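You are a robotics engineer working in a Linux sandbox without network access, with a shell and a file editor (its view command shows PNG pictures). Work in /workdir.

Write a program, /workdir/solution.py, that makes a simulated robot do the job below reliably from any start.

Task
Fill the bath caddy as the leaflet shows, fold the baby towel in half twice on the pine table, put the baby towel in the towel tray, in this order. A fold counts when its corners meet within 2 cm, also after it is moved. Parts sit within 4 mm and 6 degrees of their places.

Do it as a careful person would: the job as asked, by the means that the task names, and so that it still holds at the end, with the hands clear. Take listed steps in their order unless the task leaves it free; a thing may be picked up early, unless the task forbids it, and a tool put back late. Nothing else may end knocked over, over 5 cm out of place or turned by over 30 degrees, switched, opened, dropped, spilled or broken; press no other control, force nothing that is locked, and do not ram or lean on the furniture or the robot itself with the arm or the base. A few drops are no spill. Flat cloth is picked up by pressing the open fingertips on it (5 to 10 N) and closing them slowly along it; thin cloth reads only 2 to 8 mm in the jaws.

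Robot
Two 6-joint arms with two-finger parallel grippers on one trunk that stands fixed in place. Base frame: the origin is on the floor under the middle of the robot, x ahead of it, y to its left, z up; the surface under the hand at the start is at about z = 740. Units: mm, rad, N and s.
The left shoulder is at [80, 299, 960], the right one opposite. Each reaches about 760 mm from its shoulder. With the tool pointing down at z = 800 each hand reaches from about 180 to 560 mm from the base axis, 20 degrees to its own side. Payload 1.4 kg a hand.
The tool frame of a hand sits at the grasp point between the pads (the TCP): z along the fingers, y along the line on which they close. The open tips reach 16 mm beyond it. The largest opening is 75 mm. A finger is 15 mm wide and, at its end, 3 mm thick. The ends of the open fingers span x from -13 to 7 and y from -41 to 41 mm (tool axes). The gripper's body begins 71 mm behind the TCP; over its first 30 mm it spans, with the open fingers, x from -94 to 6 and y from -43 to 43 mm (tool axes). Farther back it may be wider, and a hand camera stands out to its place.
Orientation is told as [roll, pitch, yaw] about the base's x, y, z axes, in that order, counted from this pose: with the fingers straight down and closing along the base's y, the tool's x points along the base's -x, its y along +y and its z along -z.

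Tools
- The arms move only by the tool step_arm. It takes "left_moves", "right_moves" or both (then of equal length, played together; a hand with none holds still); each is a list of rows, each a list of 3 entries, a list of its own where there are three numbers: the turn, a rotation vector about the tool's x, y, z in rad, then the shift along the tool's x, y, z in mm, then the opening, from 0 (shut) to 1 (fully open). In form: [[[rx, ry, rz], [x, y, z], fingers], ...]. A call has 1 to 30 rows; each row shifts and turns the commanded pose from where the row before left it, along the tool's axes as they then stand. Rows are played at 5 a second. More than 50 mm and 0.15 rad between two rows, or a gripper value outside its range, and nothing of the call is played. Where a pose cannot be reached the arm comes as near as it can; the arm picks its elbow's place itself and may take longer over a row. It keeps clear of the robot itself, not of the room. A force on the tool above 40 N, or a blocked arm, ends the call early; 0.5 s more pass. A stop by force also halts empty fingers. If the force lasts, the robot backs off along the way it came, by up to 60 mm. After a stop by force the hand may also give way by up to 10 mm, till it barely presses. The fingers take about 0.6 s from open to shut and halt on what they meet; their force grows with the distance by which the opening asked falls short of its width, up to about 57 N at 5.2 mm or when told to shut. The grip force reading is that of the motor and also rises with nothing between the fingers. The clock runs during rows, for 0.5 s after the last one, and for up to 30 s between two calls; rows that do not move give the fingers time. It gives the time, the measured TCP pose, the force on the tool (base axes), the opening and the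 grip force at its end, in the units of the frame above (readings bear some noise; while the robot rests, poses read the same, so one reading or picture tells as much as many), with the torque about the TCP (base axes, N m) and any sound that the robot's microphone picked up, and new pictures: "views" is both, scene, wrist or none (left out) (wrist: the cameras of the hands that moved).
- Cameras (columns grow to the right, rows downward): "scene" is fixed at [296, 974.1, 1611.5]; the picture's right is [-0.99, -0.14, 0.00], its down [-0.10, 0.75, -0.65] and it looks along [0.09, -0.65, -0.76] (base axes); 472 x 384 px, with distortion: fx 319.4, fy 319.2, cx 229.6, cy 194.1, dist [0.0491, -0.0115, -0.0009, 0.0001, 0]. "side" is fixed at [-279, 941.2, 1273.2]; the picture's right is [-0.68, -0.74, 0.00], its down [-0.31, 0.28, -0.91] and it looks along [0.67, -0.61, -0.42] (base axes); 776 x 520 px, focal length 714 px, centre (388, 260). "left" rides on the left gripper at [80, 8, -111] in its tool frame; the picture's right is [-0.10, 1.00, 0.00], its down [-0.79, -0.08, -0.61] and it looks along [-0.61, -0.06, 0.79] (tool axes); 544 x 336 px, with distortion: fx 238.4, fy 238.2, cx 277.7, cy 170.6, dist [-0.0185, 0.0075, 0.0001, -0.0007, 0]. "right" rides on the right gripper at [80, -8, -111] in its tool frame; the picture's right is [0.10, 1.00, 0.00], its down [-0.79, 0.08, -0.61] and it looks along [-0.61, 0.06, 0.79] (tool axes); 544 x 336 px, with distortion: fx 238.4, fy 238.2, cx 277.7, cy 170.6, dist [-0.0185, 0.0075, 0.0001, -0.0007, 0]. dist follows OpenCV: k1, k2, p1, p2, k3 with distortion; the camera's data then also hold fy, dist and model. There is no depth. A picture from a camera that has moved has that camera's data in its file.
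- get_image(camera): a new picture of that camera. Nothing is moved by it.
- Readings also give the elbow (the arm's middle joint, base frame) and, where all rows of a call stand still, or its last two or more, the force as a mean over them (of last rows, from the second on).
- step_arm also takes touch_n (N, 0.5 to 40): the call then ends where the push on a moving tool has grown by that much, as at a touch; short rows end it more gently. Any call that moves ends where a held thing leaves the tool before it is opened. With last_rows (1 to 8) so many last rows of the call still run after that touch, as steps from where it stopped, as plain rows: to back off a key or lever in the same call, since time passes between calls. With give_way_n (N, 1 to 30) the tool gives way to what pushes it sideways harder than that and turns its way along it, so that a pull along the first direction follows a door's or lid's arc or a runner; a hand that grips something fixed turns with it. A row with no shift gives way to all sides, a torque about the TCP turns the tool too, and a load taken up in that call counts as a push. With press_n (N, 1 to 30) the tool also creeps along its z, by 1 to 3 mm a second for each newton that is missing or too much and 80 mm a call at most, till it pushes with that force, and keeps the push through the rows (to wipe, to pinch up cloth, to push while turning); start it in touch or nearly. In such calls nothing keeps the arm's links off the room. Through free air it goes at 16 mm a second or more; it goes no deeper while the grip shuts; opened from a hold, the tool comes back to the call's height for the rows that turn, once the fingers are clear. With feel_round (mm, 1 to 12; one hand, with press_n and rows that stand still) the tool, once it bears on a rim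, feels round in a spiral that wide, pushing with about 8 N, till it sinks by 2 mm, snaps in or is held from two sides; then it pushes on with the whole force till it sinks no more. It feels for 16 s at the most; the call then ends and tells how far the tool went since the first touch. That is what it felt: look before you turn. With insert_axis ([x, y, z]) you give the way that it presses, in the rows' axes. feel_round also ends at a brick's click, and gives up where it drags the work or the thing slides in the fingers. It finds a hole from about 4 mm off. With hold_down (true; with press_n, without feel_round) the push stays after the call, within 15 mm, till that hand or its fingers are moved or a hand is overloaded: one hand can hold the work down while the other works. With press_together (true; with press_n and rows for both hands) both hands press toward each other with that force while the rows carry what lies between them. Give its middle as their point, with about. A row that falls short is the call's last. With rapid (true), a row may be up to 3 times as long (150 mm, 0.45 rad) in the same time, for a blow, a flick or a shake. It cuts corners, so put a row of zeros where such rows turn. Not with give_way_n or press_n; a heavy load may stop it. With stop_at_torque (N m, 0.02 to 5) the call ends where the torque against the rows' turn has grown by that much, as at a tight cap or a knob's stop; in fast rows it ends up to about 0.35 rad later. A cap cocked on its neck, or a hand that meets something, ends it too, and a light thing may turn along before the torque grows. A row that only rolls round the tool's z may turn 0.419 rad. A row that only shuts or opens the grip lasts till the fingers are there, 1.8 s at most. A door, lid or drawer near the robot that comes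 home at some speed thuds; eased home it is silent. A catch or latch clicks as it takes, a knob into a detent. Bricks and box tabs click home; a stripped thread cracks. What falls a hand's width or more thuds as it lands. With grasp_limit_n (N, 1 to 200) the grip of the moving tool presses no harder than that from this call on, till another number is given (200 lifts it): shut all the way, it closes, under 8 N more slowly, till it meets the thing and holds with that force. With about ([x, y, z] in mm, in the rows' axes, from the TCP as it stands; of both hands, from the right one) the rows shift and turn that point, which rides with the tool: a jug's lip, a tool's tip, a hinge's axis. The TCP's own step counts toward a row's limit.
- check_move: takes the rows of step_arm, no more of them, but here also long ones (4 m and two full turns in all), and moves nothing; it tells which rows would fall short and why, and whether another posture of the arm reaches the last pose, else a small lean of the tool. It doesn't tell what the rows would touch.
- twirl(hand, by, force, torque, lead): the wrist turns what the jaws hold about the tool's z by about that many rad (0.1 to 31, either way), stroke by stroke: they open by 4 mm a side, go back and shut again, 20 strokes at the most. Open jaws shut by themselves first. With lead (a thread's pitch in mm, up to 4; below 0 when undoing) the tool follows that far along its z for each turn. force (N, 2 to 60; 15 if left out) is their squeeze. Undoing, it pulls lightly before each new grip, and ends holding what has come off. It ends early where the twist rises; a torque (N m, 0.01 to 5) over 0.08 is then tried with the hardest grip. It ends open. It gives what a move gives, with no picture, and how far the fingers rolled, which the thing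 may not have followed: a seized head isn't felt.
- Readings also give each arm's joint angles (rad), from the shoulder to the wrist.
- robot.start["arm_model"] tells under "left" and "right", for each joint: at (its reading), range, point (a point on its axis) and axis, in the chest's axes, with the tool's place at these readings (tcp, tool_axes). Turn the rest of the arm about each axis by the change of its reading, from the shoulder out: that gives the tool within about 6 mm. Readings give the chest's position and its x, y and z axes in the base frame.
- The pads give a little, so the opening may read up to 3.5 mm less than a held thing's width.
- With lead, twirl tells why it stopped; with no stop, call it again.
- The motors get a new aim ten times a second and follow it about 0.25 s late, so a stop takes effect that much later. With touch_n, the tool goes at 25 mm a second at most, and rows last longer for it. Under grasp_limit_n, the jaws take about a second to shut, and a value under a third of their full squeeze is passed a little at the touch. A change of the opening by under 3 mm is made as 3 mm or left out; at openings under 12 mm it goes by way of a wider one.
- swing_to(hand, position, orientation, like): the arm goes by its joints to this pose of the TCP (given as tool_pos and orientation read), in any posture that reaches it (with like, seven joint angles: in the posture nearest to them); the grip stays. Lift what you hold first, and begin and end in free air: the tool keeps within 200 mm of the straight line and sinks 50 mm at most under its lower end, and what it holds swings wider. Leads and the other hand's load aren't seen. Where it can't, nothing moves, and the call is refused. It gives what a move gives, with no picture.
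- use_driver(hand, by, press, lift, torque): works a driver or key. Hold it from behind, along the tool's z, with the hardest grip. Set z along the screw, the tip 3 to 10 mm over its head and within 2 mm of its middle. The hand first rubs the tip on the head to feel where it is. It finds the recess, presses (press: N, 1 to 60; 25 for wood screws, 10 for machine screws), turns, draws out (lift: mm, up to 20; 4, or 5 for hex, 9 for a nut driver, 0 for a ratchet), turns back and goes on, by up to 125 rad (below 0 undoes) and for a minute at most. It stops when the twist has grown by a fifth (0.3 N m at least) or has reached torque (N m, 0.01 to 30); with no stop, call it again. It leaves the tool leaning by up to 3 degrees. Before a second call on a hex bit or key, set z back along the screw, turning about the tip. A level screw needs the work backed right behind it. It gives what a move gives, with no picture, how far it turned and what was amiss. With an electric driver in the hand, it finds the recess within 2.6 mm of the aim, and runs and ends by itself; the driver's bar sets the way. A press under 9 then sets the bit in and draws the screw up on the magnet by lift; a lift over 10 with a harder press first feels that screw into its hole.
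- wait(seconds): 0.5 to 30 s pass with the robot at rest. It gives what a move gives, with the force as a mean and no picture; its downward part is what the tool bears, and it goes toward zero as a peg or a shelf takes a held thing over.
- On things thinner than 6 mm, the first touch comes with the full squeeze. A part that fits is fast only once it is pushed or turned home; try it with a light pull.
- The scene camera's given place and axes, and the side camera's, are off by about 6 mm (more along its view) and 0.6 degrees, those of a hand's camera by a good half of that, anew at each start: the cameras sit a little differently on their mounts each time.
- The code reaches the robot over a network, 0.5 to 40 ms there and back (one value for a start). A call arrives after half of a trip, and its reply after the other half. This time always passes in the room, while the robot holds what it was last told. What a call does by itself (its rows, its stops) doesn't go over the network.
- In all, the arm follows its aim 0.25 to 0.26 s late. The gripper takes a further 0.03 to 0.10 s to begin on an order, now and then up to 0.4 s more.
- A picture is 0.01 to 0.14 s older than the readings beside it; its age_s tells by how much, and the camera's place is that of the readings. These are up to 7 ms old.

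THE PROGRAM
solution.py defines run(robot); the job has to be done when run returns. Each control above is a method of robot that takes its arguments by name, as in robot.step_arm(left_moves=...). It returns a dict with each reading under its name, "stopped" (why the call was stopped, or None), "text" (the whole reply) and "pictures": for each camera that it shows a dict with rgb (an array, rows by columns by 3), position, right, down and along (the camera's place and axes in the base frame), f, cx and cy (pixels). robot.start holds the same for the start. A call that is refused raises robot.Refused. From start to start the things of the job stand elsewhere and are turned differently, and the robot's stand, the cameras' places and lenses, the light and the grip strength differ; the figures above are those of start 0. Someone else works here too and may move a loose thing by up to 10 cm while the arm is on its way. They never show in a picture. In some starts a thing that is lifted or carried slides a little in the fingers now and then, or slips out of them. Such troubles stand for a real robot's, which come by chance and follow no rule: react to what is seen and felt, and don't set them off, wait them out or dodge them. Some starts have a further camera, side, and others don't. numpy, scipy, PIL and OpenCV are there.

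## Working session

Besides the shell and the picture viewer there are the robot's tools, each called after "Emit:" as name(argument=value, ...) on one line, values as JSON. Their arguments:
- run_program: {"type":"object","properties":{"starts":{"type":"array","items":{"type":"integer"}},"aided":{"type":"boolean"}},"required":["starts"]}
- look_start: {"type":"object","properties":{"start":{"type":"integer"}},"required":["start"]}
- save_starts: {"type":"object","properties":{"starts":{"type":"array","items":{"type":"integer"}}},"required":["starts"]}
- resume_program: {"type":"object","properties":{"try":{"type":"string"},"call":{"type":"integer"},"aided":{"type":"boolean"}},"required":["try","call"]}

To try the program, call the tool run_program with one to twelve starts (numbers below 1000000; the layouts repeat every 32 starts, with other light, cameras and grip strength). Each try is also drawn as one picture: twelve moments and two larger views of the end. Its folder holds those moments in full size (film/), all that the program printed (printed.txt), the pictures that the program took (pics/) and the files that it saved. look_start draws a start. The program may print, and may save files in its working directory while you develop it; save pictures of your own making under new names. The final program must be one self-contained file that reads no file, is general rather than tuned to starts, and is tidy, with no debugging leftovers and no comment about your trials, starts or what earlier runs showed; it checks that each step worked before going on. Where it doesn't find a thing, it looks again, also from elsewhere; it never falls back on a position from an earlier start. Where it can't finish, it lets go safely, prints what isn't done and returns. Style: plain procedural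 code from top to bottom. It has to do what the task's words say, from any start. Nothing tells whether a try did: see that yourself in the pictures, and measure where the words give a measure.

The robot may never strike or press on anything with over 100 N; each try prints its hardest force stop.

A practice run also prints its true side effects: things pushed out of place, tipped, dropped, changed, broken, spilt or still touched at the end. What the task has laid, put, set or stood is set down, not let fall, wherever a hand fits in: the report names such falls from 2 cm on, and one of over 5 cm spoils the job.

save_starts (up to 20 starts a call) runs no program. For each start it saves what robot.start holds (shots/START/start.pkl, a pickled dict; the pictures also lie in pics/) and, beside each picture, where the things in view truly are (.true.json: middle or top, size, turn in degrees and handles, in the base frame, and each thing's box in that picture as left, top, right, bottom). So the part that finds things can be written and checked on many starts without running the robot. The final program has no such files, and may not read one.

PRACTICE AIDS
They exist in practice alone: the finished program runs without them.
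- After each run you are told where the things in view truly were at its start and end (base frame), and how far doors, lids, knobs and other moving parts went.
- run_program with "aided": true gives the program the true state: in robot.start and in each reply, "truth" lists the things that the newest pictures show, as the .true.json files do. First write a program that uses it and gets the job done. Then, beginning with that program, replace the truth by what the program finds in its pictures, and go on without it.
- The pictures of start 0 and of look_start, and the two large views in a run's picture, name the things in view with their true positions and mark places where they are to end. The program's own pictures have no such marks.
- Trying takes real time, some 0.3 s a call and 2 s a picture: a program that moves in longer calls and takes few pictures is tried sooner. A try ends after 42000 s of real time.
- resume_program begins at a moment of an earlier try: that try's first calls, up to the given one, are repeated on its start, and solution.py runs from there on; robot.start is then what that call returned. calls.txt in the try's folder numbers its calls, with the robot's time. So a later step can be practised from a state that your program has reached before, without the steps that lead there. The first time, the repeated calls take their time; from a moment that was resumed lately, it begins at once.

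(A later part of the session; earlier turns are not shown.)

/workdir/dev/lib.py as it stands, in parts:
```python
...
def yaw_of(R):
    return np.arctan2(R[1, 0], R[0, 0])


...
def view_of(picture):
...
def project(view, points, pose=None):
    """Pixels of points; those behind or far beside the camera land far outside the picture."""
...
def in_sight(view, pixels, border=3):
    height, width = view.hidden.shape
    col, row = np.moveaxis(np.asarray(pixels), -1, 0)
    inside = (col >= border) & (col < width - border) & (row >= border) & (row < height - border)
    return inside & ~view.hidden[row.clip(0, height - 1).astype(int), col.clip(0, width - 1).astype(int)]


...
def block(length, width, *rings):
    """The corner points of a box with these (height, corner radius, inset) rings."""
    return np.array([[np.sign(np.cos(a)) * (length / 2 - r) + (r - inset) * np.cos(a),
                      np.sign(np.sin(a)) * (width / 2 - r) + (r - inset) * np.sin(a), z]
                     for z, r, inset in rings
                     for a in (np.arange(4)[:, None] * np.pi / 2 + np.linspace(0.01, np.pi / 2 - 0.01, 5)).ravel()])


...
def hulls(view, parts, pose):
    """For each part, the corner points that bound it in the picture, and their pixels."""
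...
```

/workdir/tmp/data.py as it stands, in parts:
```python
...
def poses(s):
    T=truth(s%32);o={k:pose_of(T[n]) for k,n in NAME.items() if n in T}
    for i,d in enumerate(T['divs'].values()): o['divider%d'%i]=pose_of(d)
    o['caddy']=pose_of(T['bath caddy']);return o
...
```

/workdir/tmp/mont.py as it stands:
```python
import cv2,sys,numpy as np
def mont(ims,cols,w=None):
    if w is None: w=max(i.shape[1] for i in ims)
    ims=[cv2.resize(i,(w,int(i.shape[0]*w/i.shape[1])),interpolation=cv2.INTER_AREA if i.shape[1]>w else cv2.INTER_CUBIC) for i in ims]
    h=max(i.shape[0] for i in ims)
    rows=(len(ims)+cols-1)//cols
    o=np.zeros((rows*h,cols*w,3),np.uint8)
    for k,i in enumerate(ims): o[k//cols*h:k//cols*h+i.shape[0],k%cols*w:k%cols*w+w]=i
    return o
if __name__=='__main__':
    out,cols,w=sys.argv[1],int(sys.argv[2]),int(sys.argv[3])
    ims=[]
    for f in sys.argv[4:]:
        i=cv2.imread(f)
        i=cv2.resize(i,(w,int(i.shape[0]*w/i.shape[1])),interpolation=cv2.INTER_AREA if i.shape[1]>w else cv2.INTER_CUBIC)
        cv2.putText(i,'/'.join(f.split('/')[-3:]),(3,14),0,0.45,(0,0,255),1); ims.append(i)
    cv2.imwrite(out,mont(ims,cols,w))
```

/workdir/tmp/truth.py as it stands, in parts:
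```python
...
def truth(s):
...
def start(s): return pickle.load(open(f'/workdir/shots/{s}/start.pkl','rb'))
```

```bash
cd /workdir && cat dev/common.py dev/cloth.py dev/build.sh tmp/data.py tmp/truth.py tmp/last.sh tmp/crop.sh tmp/z4.py; cat dev/tail_x.py | head -60
```

```text
import pickle,time,sys,json
sys.path.insert(0,'/workdir/tmp')
np.set_printoptions(precision=1,suppress=True,linewidth=220)
_f=open('log.txt','w')
def P(*a): print(*a,file=_f,flush=True)
def TR(robot,cam='scene'):
    r=robot.get_image(camera=cam);return {t['name']:t for t in r['truth']}
def save_state(robot,L,Rt,extra=None):
    pickle.dump(([{k:v for k,v in vars(a).items() if k!='robot'} for a in(L,Rt)],extra),open('state.pkl','wb'))
def load_state(robot,path):
    d,extra=pickle.load(open(path,'rb'));return Record(robot=robot,**d[0]),Record(robot=robot,**d[1]),extra
def setup(robot):
    L,Rt=new_arm(robot,'left'),new_arm(robot,'right')
    swing(Rt,motors_for(Rt,[300,-330,1000],tool_axes(0,.1)))
    cad=find_caddy(L);cad=calibrate(L,cad,[100,100,300],8);P('L',L.offsets*1e3,L.shift,L.mount[0],L.trim*1e3,cad[0])
    swing(L,motors_for(L,[200,600,1000],tool_axes(1.1,0)))
    c2=calibrate(Rt,cad,[.5,.5,2],7);P('R',Rt.offsets*1e3,Rt.shift,Rt.mount[0],Rt.trim*1e3,c2[0])
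    swing(Rt,motors_for(Rt,[300,-330,1000],tool_axes(0,.1)))
    return L,Rt,cad
def corners(robot,cam='side'):
    t=TR(robot,cam)['baby towel'];return np.array(t['own_corners'],float)
def jac(arm):
    p,R,points,axes=chain(arm,arm.q);return np.vstack([np.cross(axes,p-points).T,axes.T])
class Counted:
    def __init__(s,r,n=0): s.r=r;s.n=n;s.start=r.start;s.Refused=r.Refused;s.arms=None;s.extra=None
    def __getattr__(s,k):
        f=getattr(s.r,k)
        def g(**kw):
            s.n+=1;s.last=f(**kw);return s.last
        return g
def mark(robot):
    pickle.dump(([{k:v for k,v in vars(a).items() if k!='robot'} for a in robot.arms],robot.extra),open('state%d.pkl'%robot.n,'wb'));return robot.n
def resume(robot,run,n):
    import os
    robot=Counted(robot,n);f='/workdir/runs/%s/state%d.pkl'%(run,n)
    L,Rt,robot.extra=load_state(robot,f if os.path.exists(f) else '/workdir/runs/%s/state.pkl'%run);robot.arms=[L,Rt];return robot,L,Rt

def tip_of(R): return np.array([7.0 if R[2,0]<-0.03 else 1.0,0,16])
def least_lean(arm,pt,yaw,margin=0.1):
    for lean in np.arange(0,1.3,0.05):
        R=tool_axes(yaw,lean)
        if all(reaches(arm,pt+h*UP-R@tip_of(R),R,margin) for h in(-12,50)): return lean
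def go(arms,poses,step=30,**o):
    n=max(len(line(a,tool_pose(a),ps,step)) for a,ps in zip(arms,poses))
    return follow(*[(a,line(a,tool_pose(a),ps,step,count=n)) for a,ps in zip(arms,poses)],**o)
def fingers(arms,w,rows=1,**o):
    return play([(a,[a.command]*(rows+1),list(np.r_[np.linspace(min(a.grip,max(a.width,w)/75),w/75,rows+1)[1:],w/75].clip(0,1))) for a in arms],**o)
def snap(robot,tag=''):
    t=TR(robot,'side')['baby towel'];P(mark(robot),tag,np.array(t['own_corners']).ravel(),t['top_z'],t.get('lies_open'),{k:v for k,v in t.items() if k not in('name','centre','corners','own_corners','top_z','lies_open','box')});return np.array(t['own_corners'],float)
def pinch(arms,pts,Rs,opening=40,depth=14,rows=16):
    ps=[pt-R@tip_of(R) for pt,R in zip(pts,Rs)]
    for a in arms: a.grip=opening/75
    go(arms,[(p+50*UP,R) for p,R in zip(ps,Rs)])
    go(arms,[(p+8*UP,R) for p,R in zip(ps,Rs)],step=10,learn=.6)
    P('miss',[miss(a,p+8*UP,R) for a,p,R in zip(arms,ps,Rs)])
    follow(*[(a,line(a,(p+8*UP,R),(p-depth*UP-0.8*depth*R[:,2]*[1,1,0],R),5,count=5)) for a,p,R in zip(arms,ps,Rs)],learn=0,rest=2)
    P('pressed',[miss(a,p,R) for a,p,R in zip(arms,ps,Rs)])
    snap(arms[0].robot,'pressed')
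    try: fingers(arms,0,rows)
    except Trouble as e:
        P('STOP',e,[a.width for a in arms]);fingers(arms,0,1)
    P('width',[a.width for a in arms],[miss(a,p,R) for a,p,R in zip(arms,ps,Rs)])
    return ps
def carry(arms,paths,**o):
    return follow(*[(a,[motors_for(a,pt-R@TIPC,R) for pt,R in path]) for a,path in zip(arms,paths)],learn=0,**o)
TIPC=np.array([1,0,12.])
def frame_of(c):
    ey=c[0]-c[1];ey[2]=0;ey/=np.linalg.norm(ey);ex=np.cross(ey,UP);o=(c[0]+c[1])/2;o[2]=740;return o,ex,ey,np.arctan2(ex[1],ex[0])
def report(c):
    o,ex,ey,yaw=frame_of(c);P('   L',(c[3]-c[0])@np.array([ex,ey,UP]).T,'R',(c[2]-c[1])@np.array([ex,ey,UP]).T)
def tips(arms): return [tool_pose(a)[0]+tool_pose(a)[1]@TIPC for a in arms]
def lean_of(a): return np.arcsin(np.clip(-tool_pose(a)[1][2,0],-1,1))
def dense(knots,step=18):
    knots=np.array(knots,float);out=[]
    for a,b in zip(knots,knots[1:]):
        n=int(np.linalg.norm((b-a)[:2])/step)+1;out+=[a+(b-a)*(k+1)/n for k in range(n)]
    return np.array(out)
def shift(arms,d,n,grips=None,**o):
    tr=[]
    for a,di in zip(arms,d if np.ndim(d)>1 else [d]*len(arms)):
        p,R=tool_pose(a);cm,_=with_leads(a,line(a,(p,R),(p+di,R),1,count=n));tr.append((a,cm,[a.grip]*n if grips is None else list(np.array(grips)/75)))
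    return play(tr,**o)

def axes_for(a,pt,yaw,toward,least=0.0,margin=.08):
    for l in np.arange(least,1.3,.02):
        R=rot_z(toward)@rot_y(-l)@tool_axes(yaw-toward)
        if reaches(a,pt-R@TIPC,R,margin): return R
    raise Trouble('no lean')
def pinch1(a,pt,R,opening,depth,steps,limit=None):
    p=pt-R@tip_of(R);a.grip=opening/75;stops=0
    move(a,p+40*UP,R);move(a,p+8*UP,R,12*UP,within=1.5,tries=2)
    def press(): follow((a,line(a,(p+3*UP,R),(p-depth*UP,R),5,count=3)),learn=0,rest=1)
    press();z=miss(a,p,R)
    o={} if limit is None else dict(grasp_limit_n=limit)
    for w in steps:
        try: play([(a,[a.command],[w/75])],**o)
        except Trouble as e:
            stops+=1;a.grip=w/75;press()
    if limit: play([(a,[a.command]*2,[0,0])],grasp_limit_n=200)
    return p,stops,z,miss(a,p,R)
def edge_grip(arms,pts,Rs,opening=36,depth=9,steps=(0,0)):
    ps=[pt-R@tip_of(R) for pt,R in zip(pts,Rs)]
    for a in arms: a.grip=opening/75
    go(arms,[(p+50*UP,R) for p,R in zip(ps,Rs)])
    go(arms,[(p+10*UP,R) for p,R in zip(ps,Rs)],step=10,learn=.6)
    def press(): follow(*[(a,line(a,(p+5*UP,R),(p-depth*(UP+.3*rot_z(heading(a,p))[:,0]),R),5,count=3)) for a,p,R in zip(arms,ps,Rs)],learn=0,rest=1)
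    press();z=[miss(a,p,R) for a,p,R in zip(arms,ps,Rs)]
    for w in steps:
        try: play([(a,[a.command],[w/75]) for a in arms])
        except Trouble as e:
            P('STOP',w,e)
    P('grip',z,[a.width for a in arms],[miss(a,p,R) for a,p,R in zip(arms,ps,Rs)])

def fold1(robot,L,Rt,side=25,far=452):
    c=snap(robot,'start');arms=[L,Rt];o,ex,ey,yaw=frame_of(c);S=(1,-1)
    pts=[c[0]+6*ex-19*ey,c[1]+6*ex+19*ey]
    for p in pts:p[2]=743
    def ax(s,yaw,scoop): return rot_z(yaw)@rot_y(-scoop)@tool_axes(-s*np.pi/2,.06)
    Rs=[ax(s,yaw,.1) for s in S]
    go(arms,[(p+200*UP+[0,s*40,0],R) for p,R,s in zip(pts,Rs,S)])
    edge_grip(arms,pts,Rs);c2=snap(robot,'pinched')
    def seg(K,tag):
        paths=[[],[]]
        for u,h,v,y in dense(K):
            for a,s,path in zip(arms,S,paths):
                pt=np.array([u,0,740+h])+[0,v,0]+rot_z(y)[:,1]*s*109
                for l in np.arange(0,1.2,.02):
                    R=ax(s,y,l)
                    if reaches(a,pt-R@TIPC,R,.08): break
                path.append((pt,R))
        carry(arms,paths);c=snap(robot,tag);P([(a.width,t-p[-1][0],p[-1][1][:,2]*100) for a,t,p in zip(arms,tips(arms),paths)]);return c
    m=np.mean(tips(arms),0);v=o[1]+side
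    c=seg([[m[0],8,m[1],yaw],[m[0]-5,20,v,0],[215,25,v,0],[215,150,v,0]],'slid')
    o,ex,ey,y=frame_of(c[::-1])
    f=lambda u,h:[(o+u*ex)[0],h,(o+u*ex)[1],y]
    seg([[215,150,v,0],f(-169,158),f(-50,46),f(-12,24)],'end')
    fingers(arms,24,1);shift(arms,30*UP,3);shift(arms,[100*UP-[70,0,0],100*UP-[70,50,0]],4)
    swing(L,motors_for(L,[300,330,1000],tool_axes(0,.1)));c=snap(robot,'up');report(c[::-1]);return c
def fold2(robot,A,inset=60,tilt=.3,inner=24,peak=122,slide=90):
    c=snap(robot,'start2');o,ex,ey,yaw=frame_of(c[::-1])
    R=rot_z(yaw)@rot_x(tilt)@tool_axes(0,0)
    pt=o-inset*ex+(-130+inner-18)*ey+4*UP
    swing(A,motors_for(A,pt+170*UP,R))
    edge_grip([A],[pt],[R]);c=snap(robot,'grip2')
    def seg2(K,tag):
        path=[]
        for v,h in dense(K):
            p=o-inset*ex+v*ey+h*UP;path.append((p,axes_for(A,p,yaw,heading(A,p),0.05)))
        carry([A],[path]);c=snap(robot,tag);P(A.width,tips([A])[0]-path[-1][0],path[-1][1][:,2]*100);return c
    c=seg2([[-122,12],[-122,40],[-slide-15,peak-5]],'slid2')
    vf=((c[0]+c[3])/2-o)@ey;P(vf)
    seg2([[-slide-15,peak-5],[vf-130,peak]],'top2')
    seg2([[vf-130,peak],[vf-45,50],[vf-12,34]],'end2')
    fingers([A],26,1);shift([A],30*UP,3);shift([A],120*UP+[-40,-150,0],4);c=snap(robot,'up');P((c-c[3])@np.array([ex,ey,UP]).T)

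def fold2b(robot,A,K,inset=82,tilt=.3,inner=26,snaps=()):
    c=snap(robot,'start2');o,ex,ey,yaw=frame_of(c[::-1])
    R=rot_z(yaw)@rot_x(tilt)@tool_axes(0,0)
    pt=o-inset*ex+(-130+inner-18)*ey+4*UP
    swing(A,motors_for(A,pt+170*UP,R))
    edge_grip([A],[pt],[R]);c=snap(robot,'grip2')
    lay2(robot,A,(o,ex,ey,yaw),K,inset)
def lay2(robot,A,F,K,inset):
    o,ex,ey,yaw=F
    for k in range(len(K)-1):
        path=[]
        for v,h,roll in dense(K[k:k+2]):
            p=o-inset*ex+v*ey+h*UP
            for l in np.arange(0,1.3,.02):
                hd=heading(A,p);R=rot_z(hd)@rot_y(-l)@rot_z(yaw-hd)@rot_x(roll)@tool_axes(0,0)
                if reaches(A,p-R@TIPC,R,.08): break
            path.append((p,R))
        carry([A],[path]);c=snap(robot,'k%d'%k);P(A.width,tips([A])[0]-path[-1][0],path[-1][1][:,2]*100)
    fingers([A],26,1);shift([A],30*UP,3);shift([A],120*UP+[-40,-150,0],4);c=snap(robot,'up');P((c-c[3])@np.array([ex,ey,UP]).T)

def pairmax(c): return max(np.linalg.norm((a-b)[:2]) for a in c for b in c)
def to_tray(robot,A,inner=28,tilt=.3,opening=50,depth=9,lay=None):
    T=TR(robot,'side');t=T['baby towel'];P(t);tray=TR(robot,'scene')['towel tray']
    c=np.array(t['own_corners'],float);box=np.array(t['corners'],float)
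    yaw=0.0;ex,ey=rot_z(yaw)[:,0],rot_z(yaw)[:,1]
    ymin=np.sort(box[:,1])[:2].mean();xm=box[:,0].mean()
    pt=np.array([xm,ymin+inner-opening/2,744.])
    for l in np.arange(0,1.3,.02):
        hd=heading(A,pt);R=rot_z(hd)@rot_y(-l)@rot_z(yaw-hd)@rot_x(max(tilt-l*np.sin(hd-yaw),0))@tool_axes(0,0)
        if reaches(A,pt-R@TIPC,R,.1) and reaches(A,pt+170*UP,R,.05): break
    P('lean',l,R[:,2]*100);tilt=max(tilt-l*np.sin(hd-yaw),0)
    swing(A,motors_for(A,pt+170*UP,R))
    edge_grip([A],[pt],[R],opening=opening,depth=depth);c=snap(robot,'grip3');P(pairmax(c))
    def way(K,o,yaw,tag):
        path=[]
        for v,h,roll in dense(K):
            p=o+v*rot_z(yaw)[:,1]+h*UP
            for l in np.arange(0,1.3,.02):
                hd=heading(A,p);R=rot_z(hd)@rot_y(-l)@rot_z(yaw-hd)@rot_x(roll)@tool_axes(0,0)
                if reaches(A,p-R@TIPC,R,.08): break
            path.append((p,R))
        carry([A],[path]);c=snap(robot,tag);P(A.width,pairmax(c))
    o=np.array([xm,ymin,740.])
    way([[5,10,tilt],[40,80,0]],o,yaw,'l1');way([[40,80,0],[70,200,0]],o,yaw,'l2')
    ty=np.radians(tray['yaw']+90);o2=np.array(tray['top'],float)
    R=tool_axes(ty,0);move(A,o2+rot_z(ty)@[0,35,200],R);c=snap(robot,'over');P(pairmax(c))
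    K=lay or [[35,200,0],[35,135,0],[-20,80,0],[-62,26,0]]
    for k in range(len(K)-1): way(K[k:k+2],o2,ty,'d%d'%k)
    fingers([A],A.width+22,1);shift([A],40*UP,3);shift([A],120*UP+[-40,-150,0],4);c=snap(robot,'up');P(pairmax(c),(np.array(TR(robot,'side')['baby towel']['corners'])-o2)@rot_z(ty))

def lean_axes(A,p,yaw,inward,tilt,high=0):
    """closing along inward (unit xy), tips tilted at least tilt toward it"""
    for l in np.arange(0,1.3,.02):
        hd=heading(A,p);h=rot_z(hd)[:,0];extra=max(tilt-l*(h@inward),0)
        R=rot(l*np.cross(h,UP)+extra*np.cross(inward,UP))@tool_axes(yaw,0)
        if reaches(A,p-R@TIPC,R,.08) and reaches(A,p+high*UP,R,.05): return R
    raise Trouble('lean')
def to_tray2(robot,A,edge='right',off=0,inner=28,tilt=.3,opening=50,depth=9,up=None,lay=None):
    T=TR(robot,'side');t=T['baby towel'];tray=TR(robot,'scene')['towel tray']
    c=np.array(t['own_corners'],float);box=np.array(t['corners'],float)
    if edge=='right':
        o=np.array([box[:,0].mean()+off,np.sort(box[:,1])[:2].mean(),740.]);a=np.pi/2;ln=130
    else:
        o=np.array([np.sort(box[:,0])[:2].mean(),box[:,1].mean()+off,740.]);a=0;ln=165
    yaw=0 if edge=='right' else np.pi/2
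    e=rot_z(a)[:,0]
    pt=o+(inner-opening/2)*e+4*UP;R=lean_axes(A,pt,yaw,e,tilt,170);P(R[:,2]*100)
    swing(A,motors_for(A,pt+170*UP,R))
    edge_grip([A],[pt],[R],opening=opening,depth=depth);c=snap(robot,'grip3');P(pairmax(c))
    def way(K,o,turn,tag):
        path=[];e=rot_z(a+turn)[:,0]
        for v,h,roll in dense(K):
            p=o+v*e+h*UP;path.append((p,lean_axes(A,p,yaw+turn,e,roll)))
        carry([A],[path]);c=snap(robot,tag);P(A.width,pairmax(c))
    way([[5,10,tilt],[40,80,0]],o,0,'l1');way([[40,80,0],[70,ln+70,0]],o,0,'l2')
    ty=np.radians(tray['yaw']+90);o2=np.array(tray['top'],float)+rot_z(ty)@([off,0,0] if edge=='right' else [0,off,0])
    e=rot_z(a+ty)[:,0];s=ln/2-20
    move(A,o2+s*e+(ln+70)*UP,tool_axes(yaw+ty,0));c=snap(robot,'over');P(pairmax(c))
    K=[[s,ln+70,0],[s,ln+5,0],[-10,ln*.6,0],[-ln/2+14,26,0]]
    for k in range(len(K)-1): way(K[k:k+2],o2,ty,'d%d'%k)
    fingers([A],A.width+22,1);shift([A],40*UP,3);shift([A],120*UP+[-40,-150,0],4);c=snap(robot,'up');P(pairmax(c),(np.array(TR(robot,'side')['baby towel']['corners'])-tray['top'])@rot_z(ty))

def lay_tray(robot,A,off,K):
    tray=TR(robot,'scene')['towel tray'];ty=np.radians(tray['yaw']+90);o2=np.array(tray['top'],float)+rot_z(ty)@[off,0,0];e=rot_z(ty)[:,1]
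    def ps(v,h,roll): p=o2+v*e+h*UP;return p,lean_axes(A,p,ty,e,roll)
    p,R=ps(*K[0]);swing(A,motors_for(A,p-R@TIPC,R));c=snap(robot,'over')
    for k in range(len(K)-1):
        carry([A],[[ps(*x) for x in dense(K[k:k+2])]]);c=snap(robot,'d%d'%k);P(A.width,pairmax(c))
    fingers([A],A.width+22,1);shift([A],40*UP,3);shift([A],120*UP+[-40,-150,0],4);c=snap(robot,'up');P(pairmax(c),(np.array(TR(robot,'side')['baby towel']['corners'])-tray['top'])@rot_z(ty))

def rel(c,yaw=0): return ((c[[0,1,2]]-c[3])@rot_z(yaw))[:,:2].ravel()
def drag_tray(robot,A,inner=28,tilt=.3,opening=50,depth=9,h=48):
    t=TR(robot,'side')['baby towel'];tray=TR(robot,'scene')['towel tray']
    box=np.array(t['corners'],float);P(rel(np.array(t['own_corners'])))
    o=np.array([box[:,0].mean(),np.sort(box[:,1])[:2].mean(),740.]);e=np.array([0,1.,0])
    pt=o+(inner-opening/2)*e+4*UP;R=lean_axes(A,pt,0,e,tilt,170)
    swing(A,motors_for(A,pt+170*UP,R))
    edge_grip([A],[pt],[R],opening=opening,depth=depth);c=snap(robot,'grip3');P(rel(c))
    ty=np.radians(tray['yaw']+90);o2=np.array(tray['top'],float);o2[2]=740
    W=lambda v,h,roll:[*(o2+v*rot_z(ty)[:,1])[:2],h,ty,roll]
    K=[[*o[:2],8,0,tilt],[o[0],o[1]-15,18,0,tilt],W(135,25,tilt),W(100,h,tilt),W(30,h,tilt),W(-25,h-5,tilt),W(-62,22,.2)]
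    for k in range(len(K)-1):
        path=[]
        for x,y,hh,yaw,roll in dense(K[k:k+2]):
            p=np.array([x,y,740+hh]);path.append((p,lean_axes(A,p,yaw,rot_z(yaw)[:,1],roll)))
        carry([A],[path]);c=snap(robot,'d%d'%k);P(A.width,rel(c,yaw),pairmax(c))
    fingers([A],A.width+22,1);shift([A],40*UP,3);shift([A],120*UP+[-40,-150,0],4);c=snap(robot,'up');P(rel(c,ty),pairmax(c),(np.array(TR(robot,'side')['baby towel']['corners'])-tray['top'])@rot_z(ty))
#!/bin/bash
# build.sh [tail files...] : concatenates src parts and dev tails into solution.py
cd /workdir; cat src/p*.py "$@" > solution.py; python3 -c "import ast;ast.parse(open('/workdir/solution.py').read())"; cat src/p*.py > dev/lib.py
import sys,pickle,glob,json,cv2,numpy as np,os
sys.path[:0]=['/workdir/tmp','/workdir/dev']
from lib import *
from truth import truth,start
np.set_printoptions(precision=2,suppress=True,linewidth=200)
NAME={'yellow':'bath foam bottle','blue':'shampoo bottle','pink':'body milk bottle','green':'massage oil bottle','soap':'baby soap','jar':'cream jar','duck':'little duck','brush':'baby hairbrush','thermometer':'bath thermometer'}
def unpack(d):
    d=dict(d);d['rgb']=cv2.imdecode(d['rgb'],1);d['hidden']=cv2.imdecode(d['hidden'],0)>0;return Record(**d)
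def pack(v):
    d={k:x for k,x in vars(v).items() if k in('rgb','hidden','p','R','focal','centre','dist','tool','angles')};d['rgb']=cv2.imencode('.png',v.rgb)[1];d['hidden']=cv2.imencode('.png',v.hidden.astype(np.uint8))[1];return d
def pose_of(t,name=''):
    R=rot_z(np.radians(t['yaw']));p=np.array([*t['centre'][:2],t['foot_top_z'][0]],float)
    if 'hairbrush' in t['name']: p-=R[:,0]*3
    return p,R
def poses(s):
    T=truth(s%32);o={k:pose_of(T[n]) for k,n in NAME.items() if n in T}
    for i,d in enumerate(T['divs'].values()): o['divider%d'%i]=pose_of(d)
    o['caddy']=pose_of(T['bath caddy']);return o
def pic(f):
    j=json.load(open(f[:-4]+'.json'));j['rgb']=cv2.imread(f)[...,::-1];return view_of(j)
def hand_views(s):
    f='/workdir/tmp/hv%d.pkl'%s
    if not os.path.exists(f):
        d='/workdir/runs/044_start%d'%s;st=pickle.load(open(glob.glob(d+'/state*.pkl')[0],'rb'));L=Record(**st[0][0]);cad=st[1];out=[]
        for g in sorted(glob.glob(d+'/pics/*_left.png'))[1:10]:
            v=pic(g);v.hidden=gripper_mask(v.rgb);R=v.R@L.given_mount[1].T;p=v.p-R@L.given_mount[0]
            q=inverse(L,p+L.shift,R)
            if q is None: continue
            p,R=forward(L,q+L.offsets);v.p,v.R=p+R@L.mount[0],R@L.mount[1];v.tool=(p,R)
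            (pc,Rc),sh,n,_=fit_caddy(v,cad,[4,4,4,8,8,8],(8,6,4,2,2))
            if sh>.7:
                T=cad[1]@Rc.T;v.p,v.R=cad[0]+T@(v.p-pc),T@v.R;out.append(pack(v))
        V=pickle.load(open(d+'/views.pkl','rb'))[0];out+=[V[k] for k in V if k[0]=='s']
        pickle.dump(out,open(f,'wb'))
    return [unpack(d) for d in pickle.load(open(f,'rb'))]
STARTS=[34,35,38,40,43,44,16,18,52,53,60,31]
import json,os,pickle,numpy as np
def truth(s):
    th={}
    for c in ['scene','side','left','right']:
        f=f'/workdir/shots/{s}/pics/000_{c}.true.json'
        if os.path.exists(f):
            for t in json.load(open(f))['things']:
                key=t['name']
                if key=='caddy divider':
                    th.setdefault('divs',{})[tuple(t['centre'])]=t; continue
                th.setdefault(key,t)
    return th
def start(s): return pickle.load(open(f'/workdir/shots/{s}/start.pkl','rb'))
#!/bin/bash
# last.sh [cols width glob] : log of the newest run and a montage of its pictures
d=$(ls -d /workdir/runs/* | sort | tail -1); echo $d; cat $d/log.txt 2>/dev/null
if [ -n "$1" ]; then cd $d/pics; python3 /workdir/tmp/mont.py /workdir/tmp/a.png $1 $2 $(ls $3 | grep -v '^000_' | tail -${4:-16}); fi
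#!/bin/bash
# crop.sh cols x0 y0 x1 y1 zoom glob n
d=$(ls -d /workdir/runs/* | sort | tail -1); echo $d; cat $d/log.txt 2>/dev/null
cd $d/pics; python3 - "$@" <<'F'
import sys,glob,cv2
sys.path.insert(0,'/workdir/tmp')
from mont import mont
cols,x0,y0,x1,y1=map(int,sys.argv[1:6]);z=float(sys.argv[6])
fs=[f for f in sorted(glob.glob(sys.argv[7])) if not f.startswith('000_')][-int(sys.argv[8]):]
ims=[]
for f in fs:
    i=cv2.resize(cv2.imread(f)[y0:y1,x0:x1],None,fx=z,fy=z,interpolation=cv2.INTER_CUBIC);cv2.putText(i,f,(3,14),0,.45,(0,0,255),1);ims.append(i)
cv2.imwrite('/workdir/tmp/a.png',mont(ims,cols))
F
from data import *
from mont import mont
import time
KEY=dict(zip(['divider0','divider1','soap','jar','duck','yellow','blue','pink','green','thermometer','brush'],leaflet_parts()))
ims=[]
for s in map(int,sys.argv[1:]):
    P=poses(s);V=[balance(v) for v in hand_views(s)];V=V[-2:]+V[:5:2] ;t0=time.time();o=[]
    for k,t in KEY.items():
        if k=='divider1' or k not in P: continue
        vis=sum(in_sight(v,project(v,P[k][0]+[0,0,25]),10)[0] for v in V)
        f=search_thing(V,t,np.eye(3))
        if f is None: o.append('%s(%d) none'%(k,vis));continue
        if k=='divider0' and np.linalg.norm(f[0][0]-P['divider1'][0])<20:k='divider1'
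        e=f[0][0]-P[k][0];o.append('%s(%d) %.0f,%.0f,%.1f %s s%.2f n%d'%(k[:5],vis,*e,'' if t.alike>2 else 'y%.0f'%np.degrees(wrap(yaw_of(f[0][1])-yaw_of(P[k][1]),2*np.pi/t.alike)),f[1],f[2]))
    t1=time.time();lf,sc=find_leaflet(V)
    print(s,'%.0fs %.0fs'%(t1-t0,time.time()-t1),' | '.join(o),'LEAF',lf[0][:2],round(np.degrees(yaw_of(lf[1]))),round(sc,2))
    v=pic('/workdir/shots/%d/pics/000_scene.png'%(s%32));im=v.rgb[...,::-1].copy();cv2.polylines(im,[np.int32(project(v,placed(LEAFLET_SHEET[[0,1,3,2]],lf)))],True,(0,0,255));ims.append(im)
cv2.imwrite('/workdir/tmp/a.png',mont(ims,4,400))
def pack(v):
    d=dict(vars(v));d['rgb']=cv2.imencode('.png',v.rgb)[1];d['hidden']=cv2.imencode('.png',v.hidden.astype(np.uint8))[1];return d
def run(robot):
    robot=Counted(robot);L,Rt,cad=setup(robot);robot.arms=[L,Rt];robot.extra=cad;P('mark',mark(robot))
    V={}
    def at(a,name,p,yaw,lean):
        q=motors_for(a,p,tool_axes(yaw,lean))
        if slack(q)<0: P('no',name);return
        swing(a,q);V[name]=pack(look(a))
    at(L,'s0',[240,650,1030],.5,-.15);at(L,'s1',[400,640,1010],.3,.15);at(L,'s2',[540,560,1030],.1,.45)
    at(L,'s3',[540,300,1030],0,.35);at(L,'s4',[400,330,1030],0,.05);at(L,'s5',[240,370,1030],0,-.15)
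    at(L,'t0',[260,150,1010],0,-.1);at(L,'t1',[420,150,1010],0,.1)
    swing(L,motors_for(L,[300,400,1000],tool_axes(0,.1)))
    at(Rt,'r0',[260,-50,1010],0,-.1);at(Rt,'r1',[400,-80,1010],0,.1);at(Rt,'r2',[380,-280,1010],0,0)
    T={};
    for t in robot.get_image(camera='scene')['truth']+robot.start['truth']: T[t['name']+(str(t['centre']) if 'divider' in t['name'] else '')]=t
    pickle.dump((V,T,cad),open('views.pkl','wb'))
```

View /workdir/start0/pics/000_side.png

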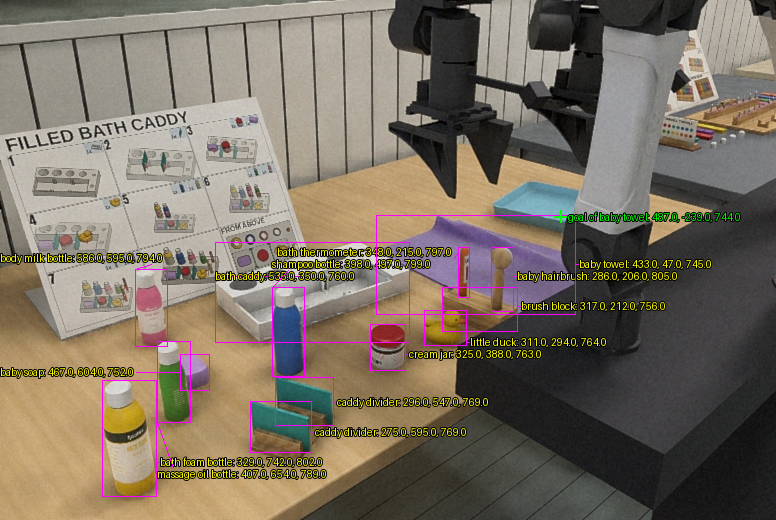

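View /workdir/start0/pics/000_scene.png

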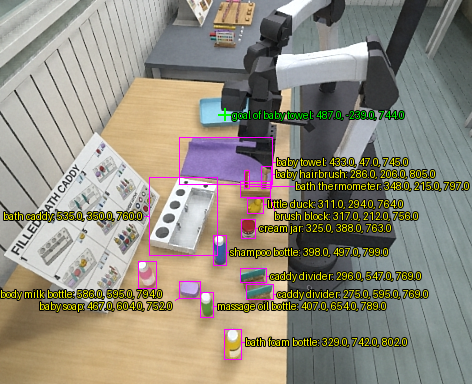

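```bash
cd /workdir/tmp && cat > z5.py <<'E'
from data import *
T=truth(0)
for k,t in T.items():
    if k=='divs':
        for d in t.values(): print(d)
    elif k in('brush block','bath caddy','baby hairbrush','towel tray','baby towel'): print(t)
print(T.keys())
A={}
for s in range(32):
    for k,(p,R) in poses(s).items(): A.setdefault(k[:7],[]).append([*p,np.hypot(p[0]-60,p[1]-300),np.degrees(np.arctan2(p[1]-300,p[0]-60)),np.degrees(yaw_of(R))])
for k,a in A.items():
    a=np.array(a);print(k,len(a),a.min(0).round(),a.max(0).round())
print(np.array(A['caddy']).round()[:,[0,1,5]].tolist())
E
python3 z5.py
```

```text
{'name': 'bath caddy', 'centre': [535.0, 350.0, 760.0], 'size': [266.0, 142.0, 40.0], 'yaw': -96.0, 'tilt': 0, 'foot_top_z': [740.0, 780.0], 'box': [149, 177, 217, 255]}
{'name': 'caddy divider', 'centre': [275.0, 595.0, 769.0], 'size': [4.0, 74.0, 46.0], 'yaw': -67.0, 'tilt': 0, 'foot_top_z': [746.0, 792.0]}
{'name': 'caddy divider', 'centre': [296.0, 547.0, 769.0], 'size': [4.0, 74.0, 46.0], 'yaw': -67.0, 'tilt': 0, 'foot_top_z': [746.0, 792.0]}
{'name': 'baby hairbrush', 'centre': [286.0, 206.0, 805.0], 'size': [20.0, 28.0, 120.0], 'yaw': -85.0, 'tilt': 0, 'foot_top_z': [745.0, 865.0], 'box': [261, 166, 271, 188]}
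{'name': 'baby towel', 'centre': [433.0, 47.0, 745.0], 'corners': [[602.0, 167.0, 743.0], [263.0, 175.0, 743.0], [266.0, -84.0, 743.0], [602.0, -59.0, 743.0]], 'top_z': 770.0, 'own_corners': [[263.0, 175.0, 743.0], [266.0, -84.0, 743.0], [602.0, -59.0, 743.0], [602.0, 167.0, 743.0]], 'lies_open': 0.95, 'box': [179, 137, 272, 184]}
{'name': 'towel tray', 'top': [487.0, -239.0, 744.0], 'size': [176.0, 216.0], 'yaw': -77.0}
{'name': 'brush block', 'centre': [317.0, 212.0, 756.0], 'size': [44.0, 104.0, 32.0], 'yaw': -85.0, 'tilt': 0, 'foot_top_z': [740.0, 772.0], 'box': [240, 181, 270, 197]}
dict_keys(['bath caddy', 'bath foam bottle', 'shampoo bottle', 'body milk bottle', 'massage oil bottle', 'divs', 'baby soap', 'cream jar', 'little duck', 'baby hairbrush', 'bath thermometer', 'baby towel', 'pine table', 'towel tray', 'brush block'])
yellow 32 [ 212.  368.  740.  190.    6. -163.] [741. 813. 740. 699.  70. 176.]
blue 32 [ 230.  280.  740.  235.   -2. -170.] [680. 830. 740. 694.  62. 178.]
pink 32 [ 240.  267.  740.  231.   -3. -162.] [704. 830. 740. 709.  62. 177.]
green 32 [ 227.  221.  740.  228.  -11. -180.] [635. 767. 740. 623.  69. 178.]
soap 32 [ 217.  296.  740.  188.   -1. -180.] [601. 764. 740. 613.  69. 177.]
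jar 32 [ 215.  310.  740.  183.    3. -175.] [630. 810. 740. 696.  60. 147.]
duck 32 [ 207.  270.  740.  194.   -5. -178.] [618. 662. 740. 650.  56. 176.]
brush 32 [ 202.  191.  745.  143.  -28. -127.] [386. 360. 745. 327.  17. -66.]
thermom 32 [ 260.  188.  745.  204.  -21. -127.] [446. 377. 745. 386.  14. -66.]
divider 64 [ 228.  412.  746.  278.   22. -122.] [443. 724. 746. 521.  60. -57.]
caddy 32 [ 409.  210.  740.  349.  -11. -110.] [609. 425. 740. 563.  16. 100.]
[[535.0, 350.0, -96.0], [515.0, 324.0, -81.0], [464.0, 318.0, -92.0], [525.0, 221.0, -88.0], [539.0, 335.0, -95.0], [469.0, 328.0, -89.0], [474.0, 358.0, 83.0], [459.0, 408.0, -90.0], [609.0, 425.0, -110.0], [472.0, 343.0, 91.0], [509.0, 408.0, -90.0], [606.0, 350.0, -90.0], [484.0, 403.0, 88.0], [523.0, 329.0, -89.0], [459.0, 358.0, -90.0], [432.0, 366.0, 100.0], [459.0, 358.0, -90.0], [519.0, 284.0, 97.0], [492.0, 425.0, -98.0], [559.0, 358.0, -90.0], [529.0, 210.0, -75.0], [409.0, 308.0, -90.0], [507.0, 388.0, 91.0], [455.0, 316.0, -90.0], [471.0, 389.0, -75.0], [460.0, 357.0, -90.0], [461.0, 380.0, -92.0], [460.0, 344.0, -90.0], [468.0, 341.0, -98.0], [452.0, 295.0, -88.0], [547.0, 278.0, -90.0], [509.0, 408.0, -90.0]]
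```

```bash
cd /workdir/tmp && cat > z6.py <<'E'
from data import *
from mont import mont
ims=[]
for s in (0,3,5,9,14,20):
    P=poses(s);st=start(s)
    for cam in ('side','left'):
        if cam not in st['pictures']: continue
        v=view_of(st['pictures'][cam])
        for k in('divider0',):
            px=project(v,P[k][0]+[0,0,15])[0]
            if not in_sight(v,px[None],30)[0]: continue
            z=5;im=cv2.resize(v.rgb[...,::-1],None,fx=z,fy=z,interpolation=cv2.INTER_CUBIC)
            for a in [block(30,64,(-6,.3,0),(14,.3,0))]:
                h=hulls(v,[(a,'')],P[k])[0][1];cv2.polylines(im,[np.int32(h*z+2)],True,(0,0,255))
            x,y=np.int32(px*z);ims.append(cv2.getRectSubPix(im,(500,400),(int(x),int(y))))
cv2.imwrite('a.png',mont(ims[:6],3))
E
python3 z6.py
```

```text
(no output)
```

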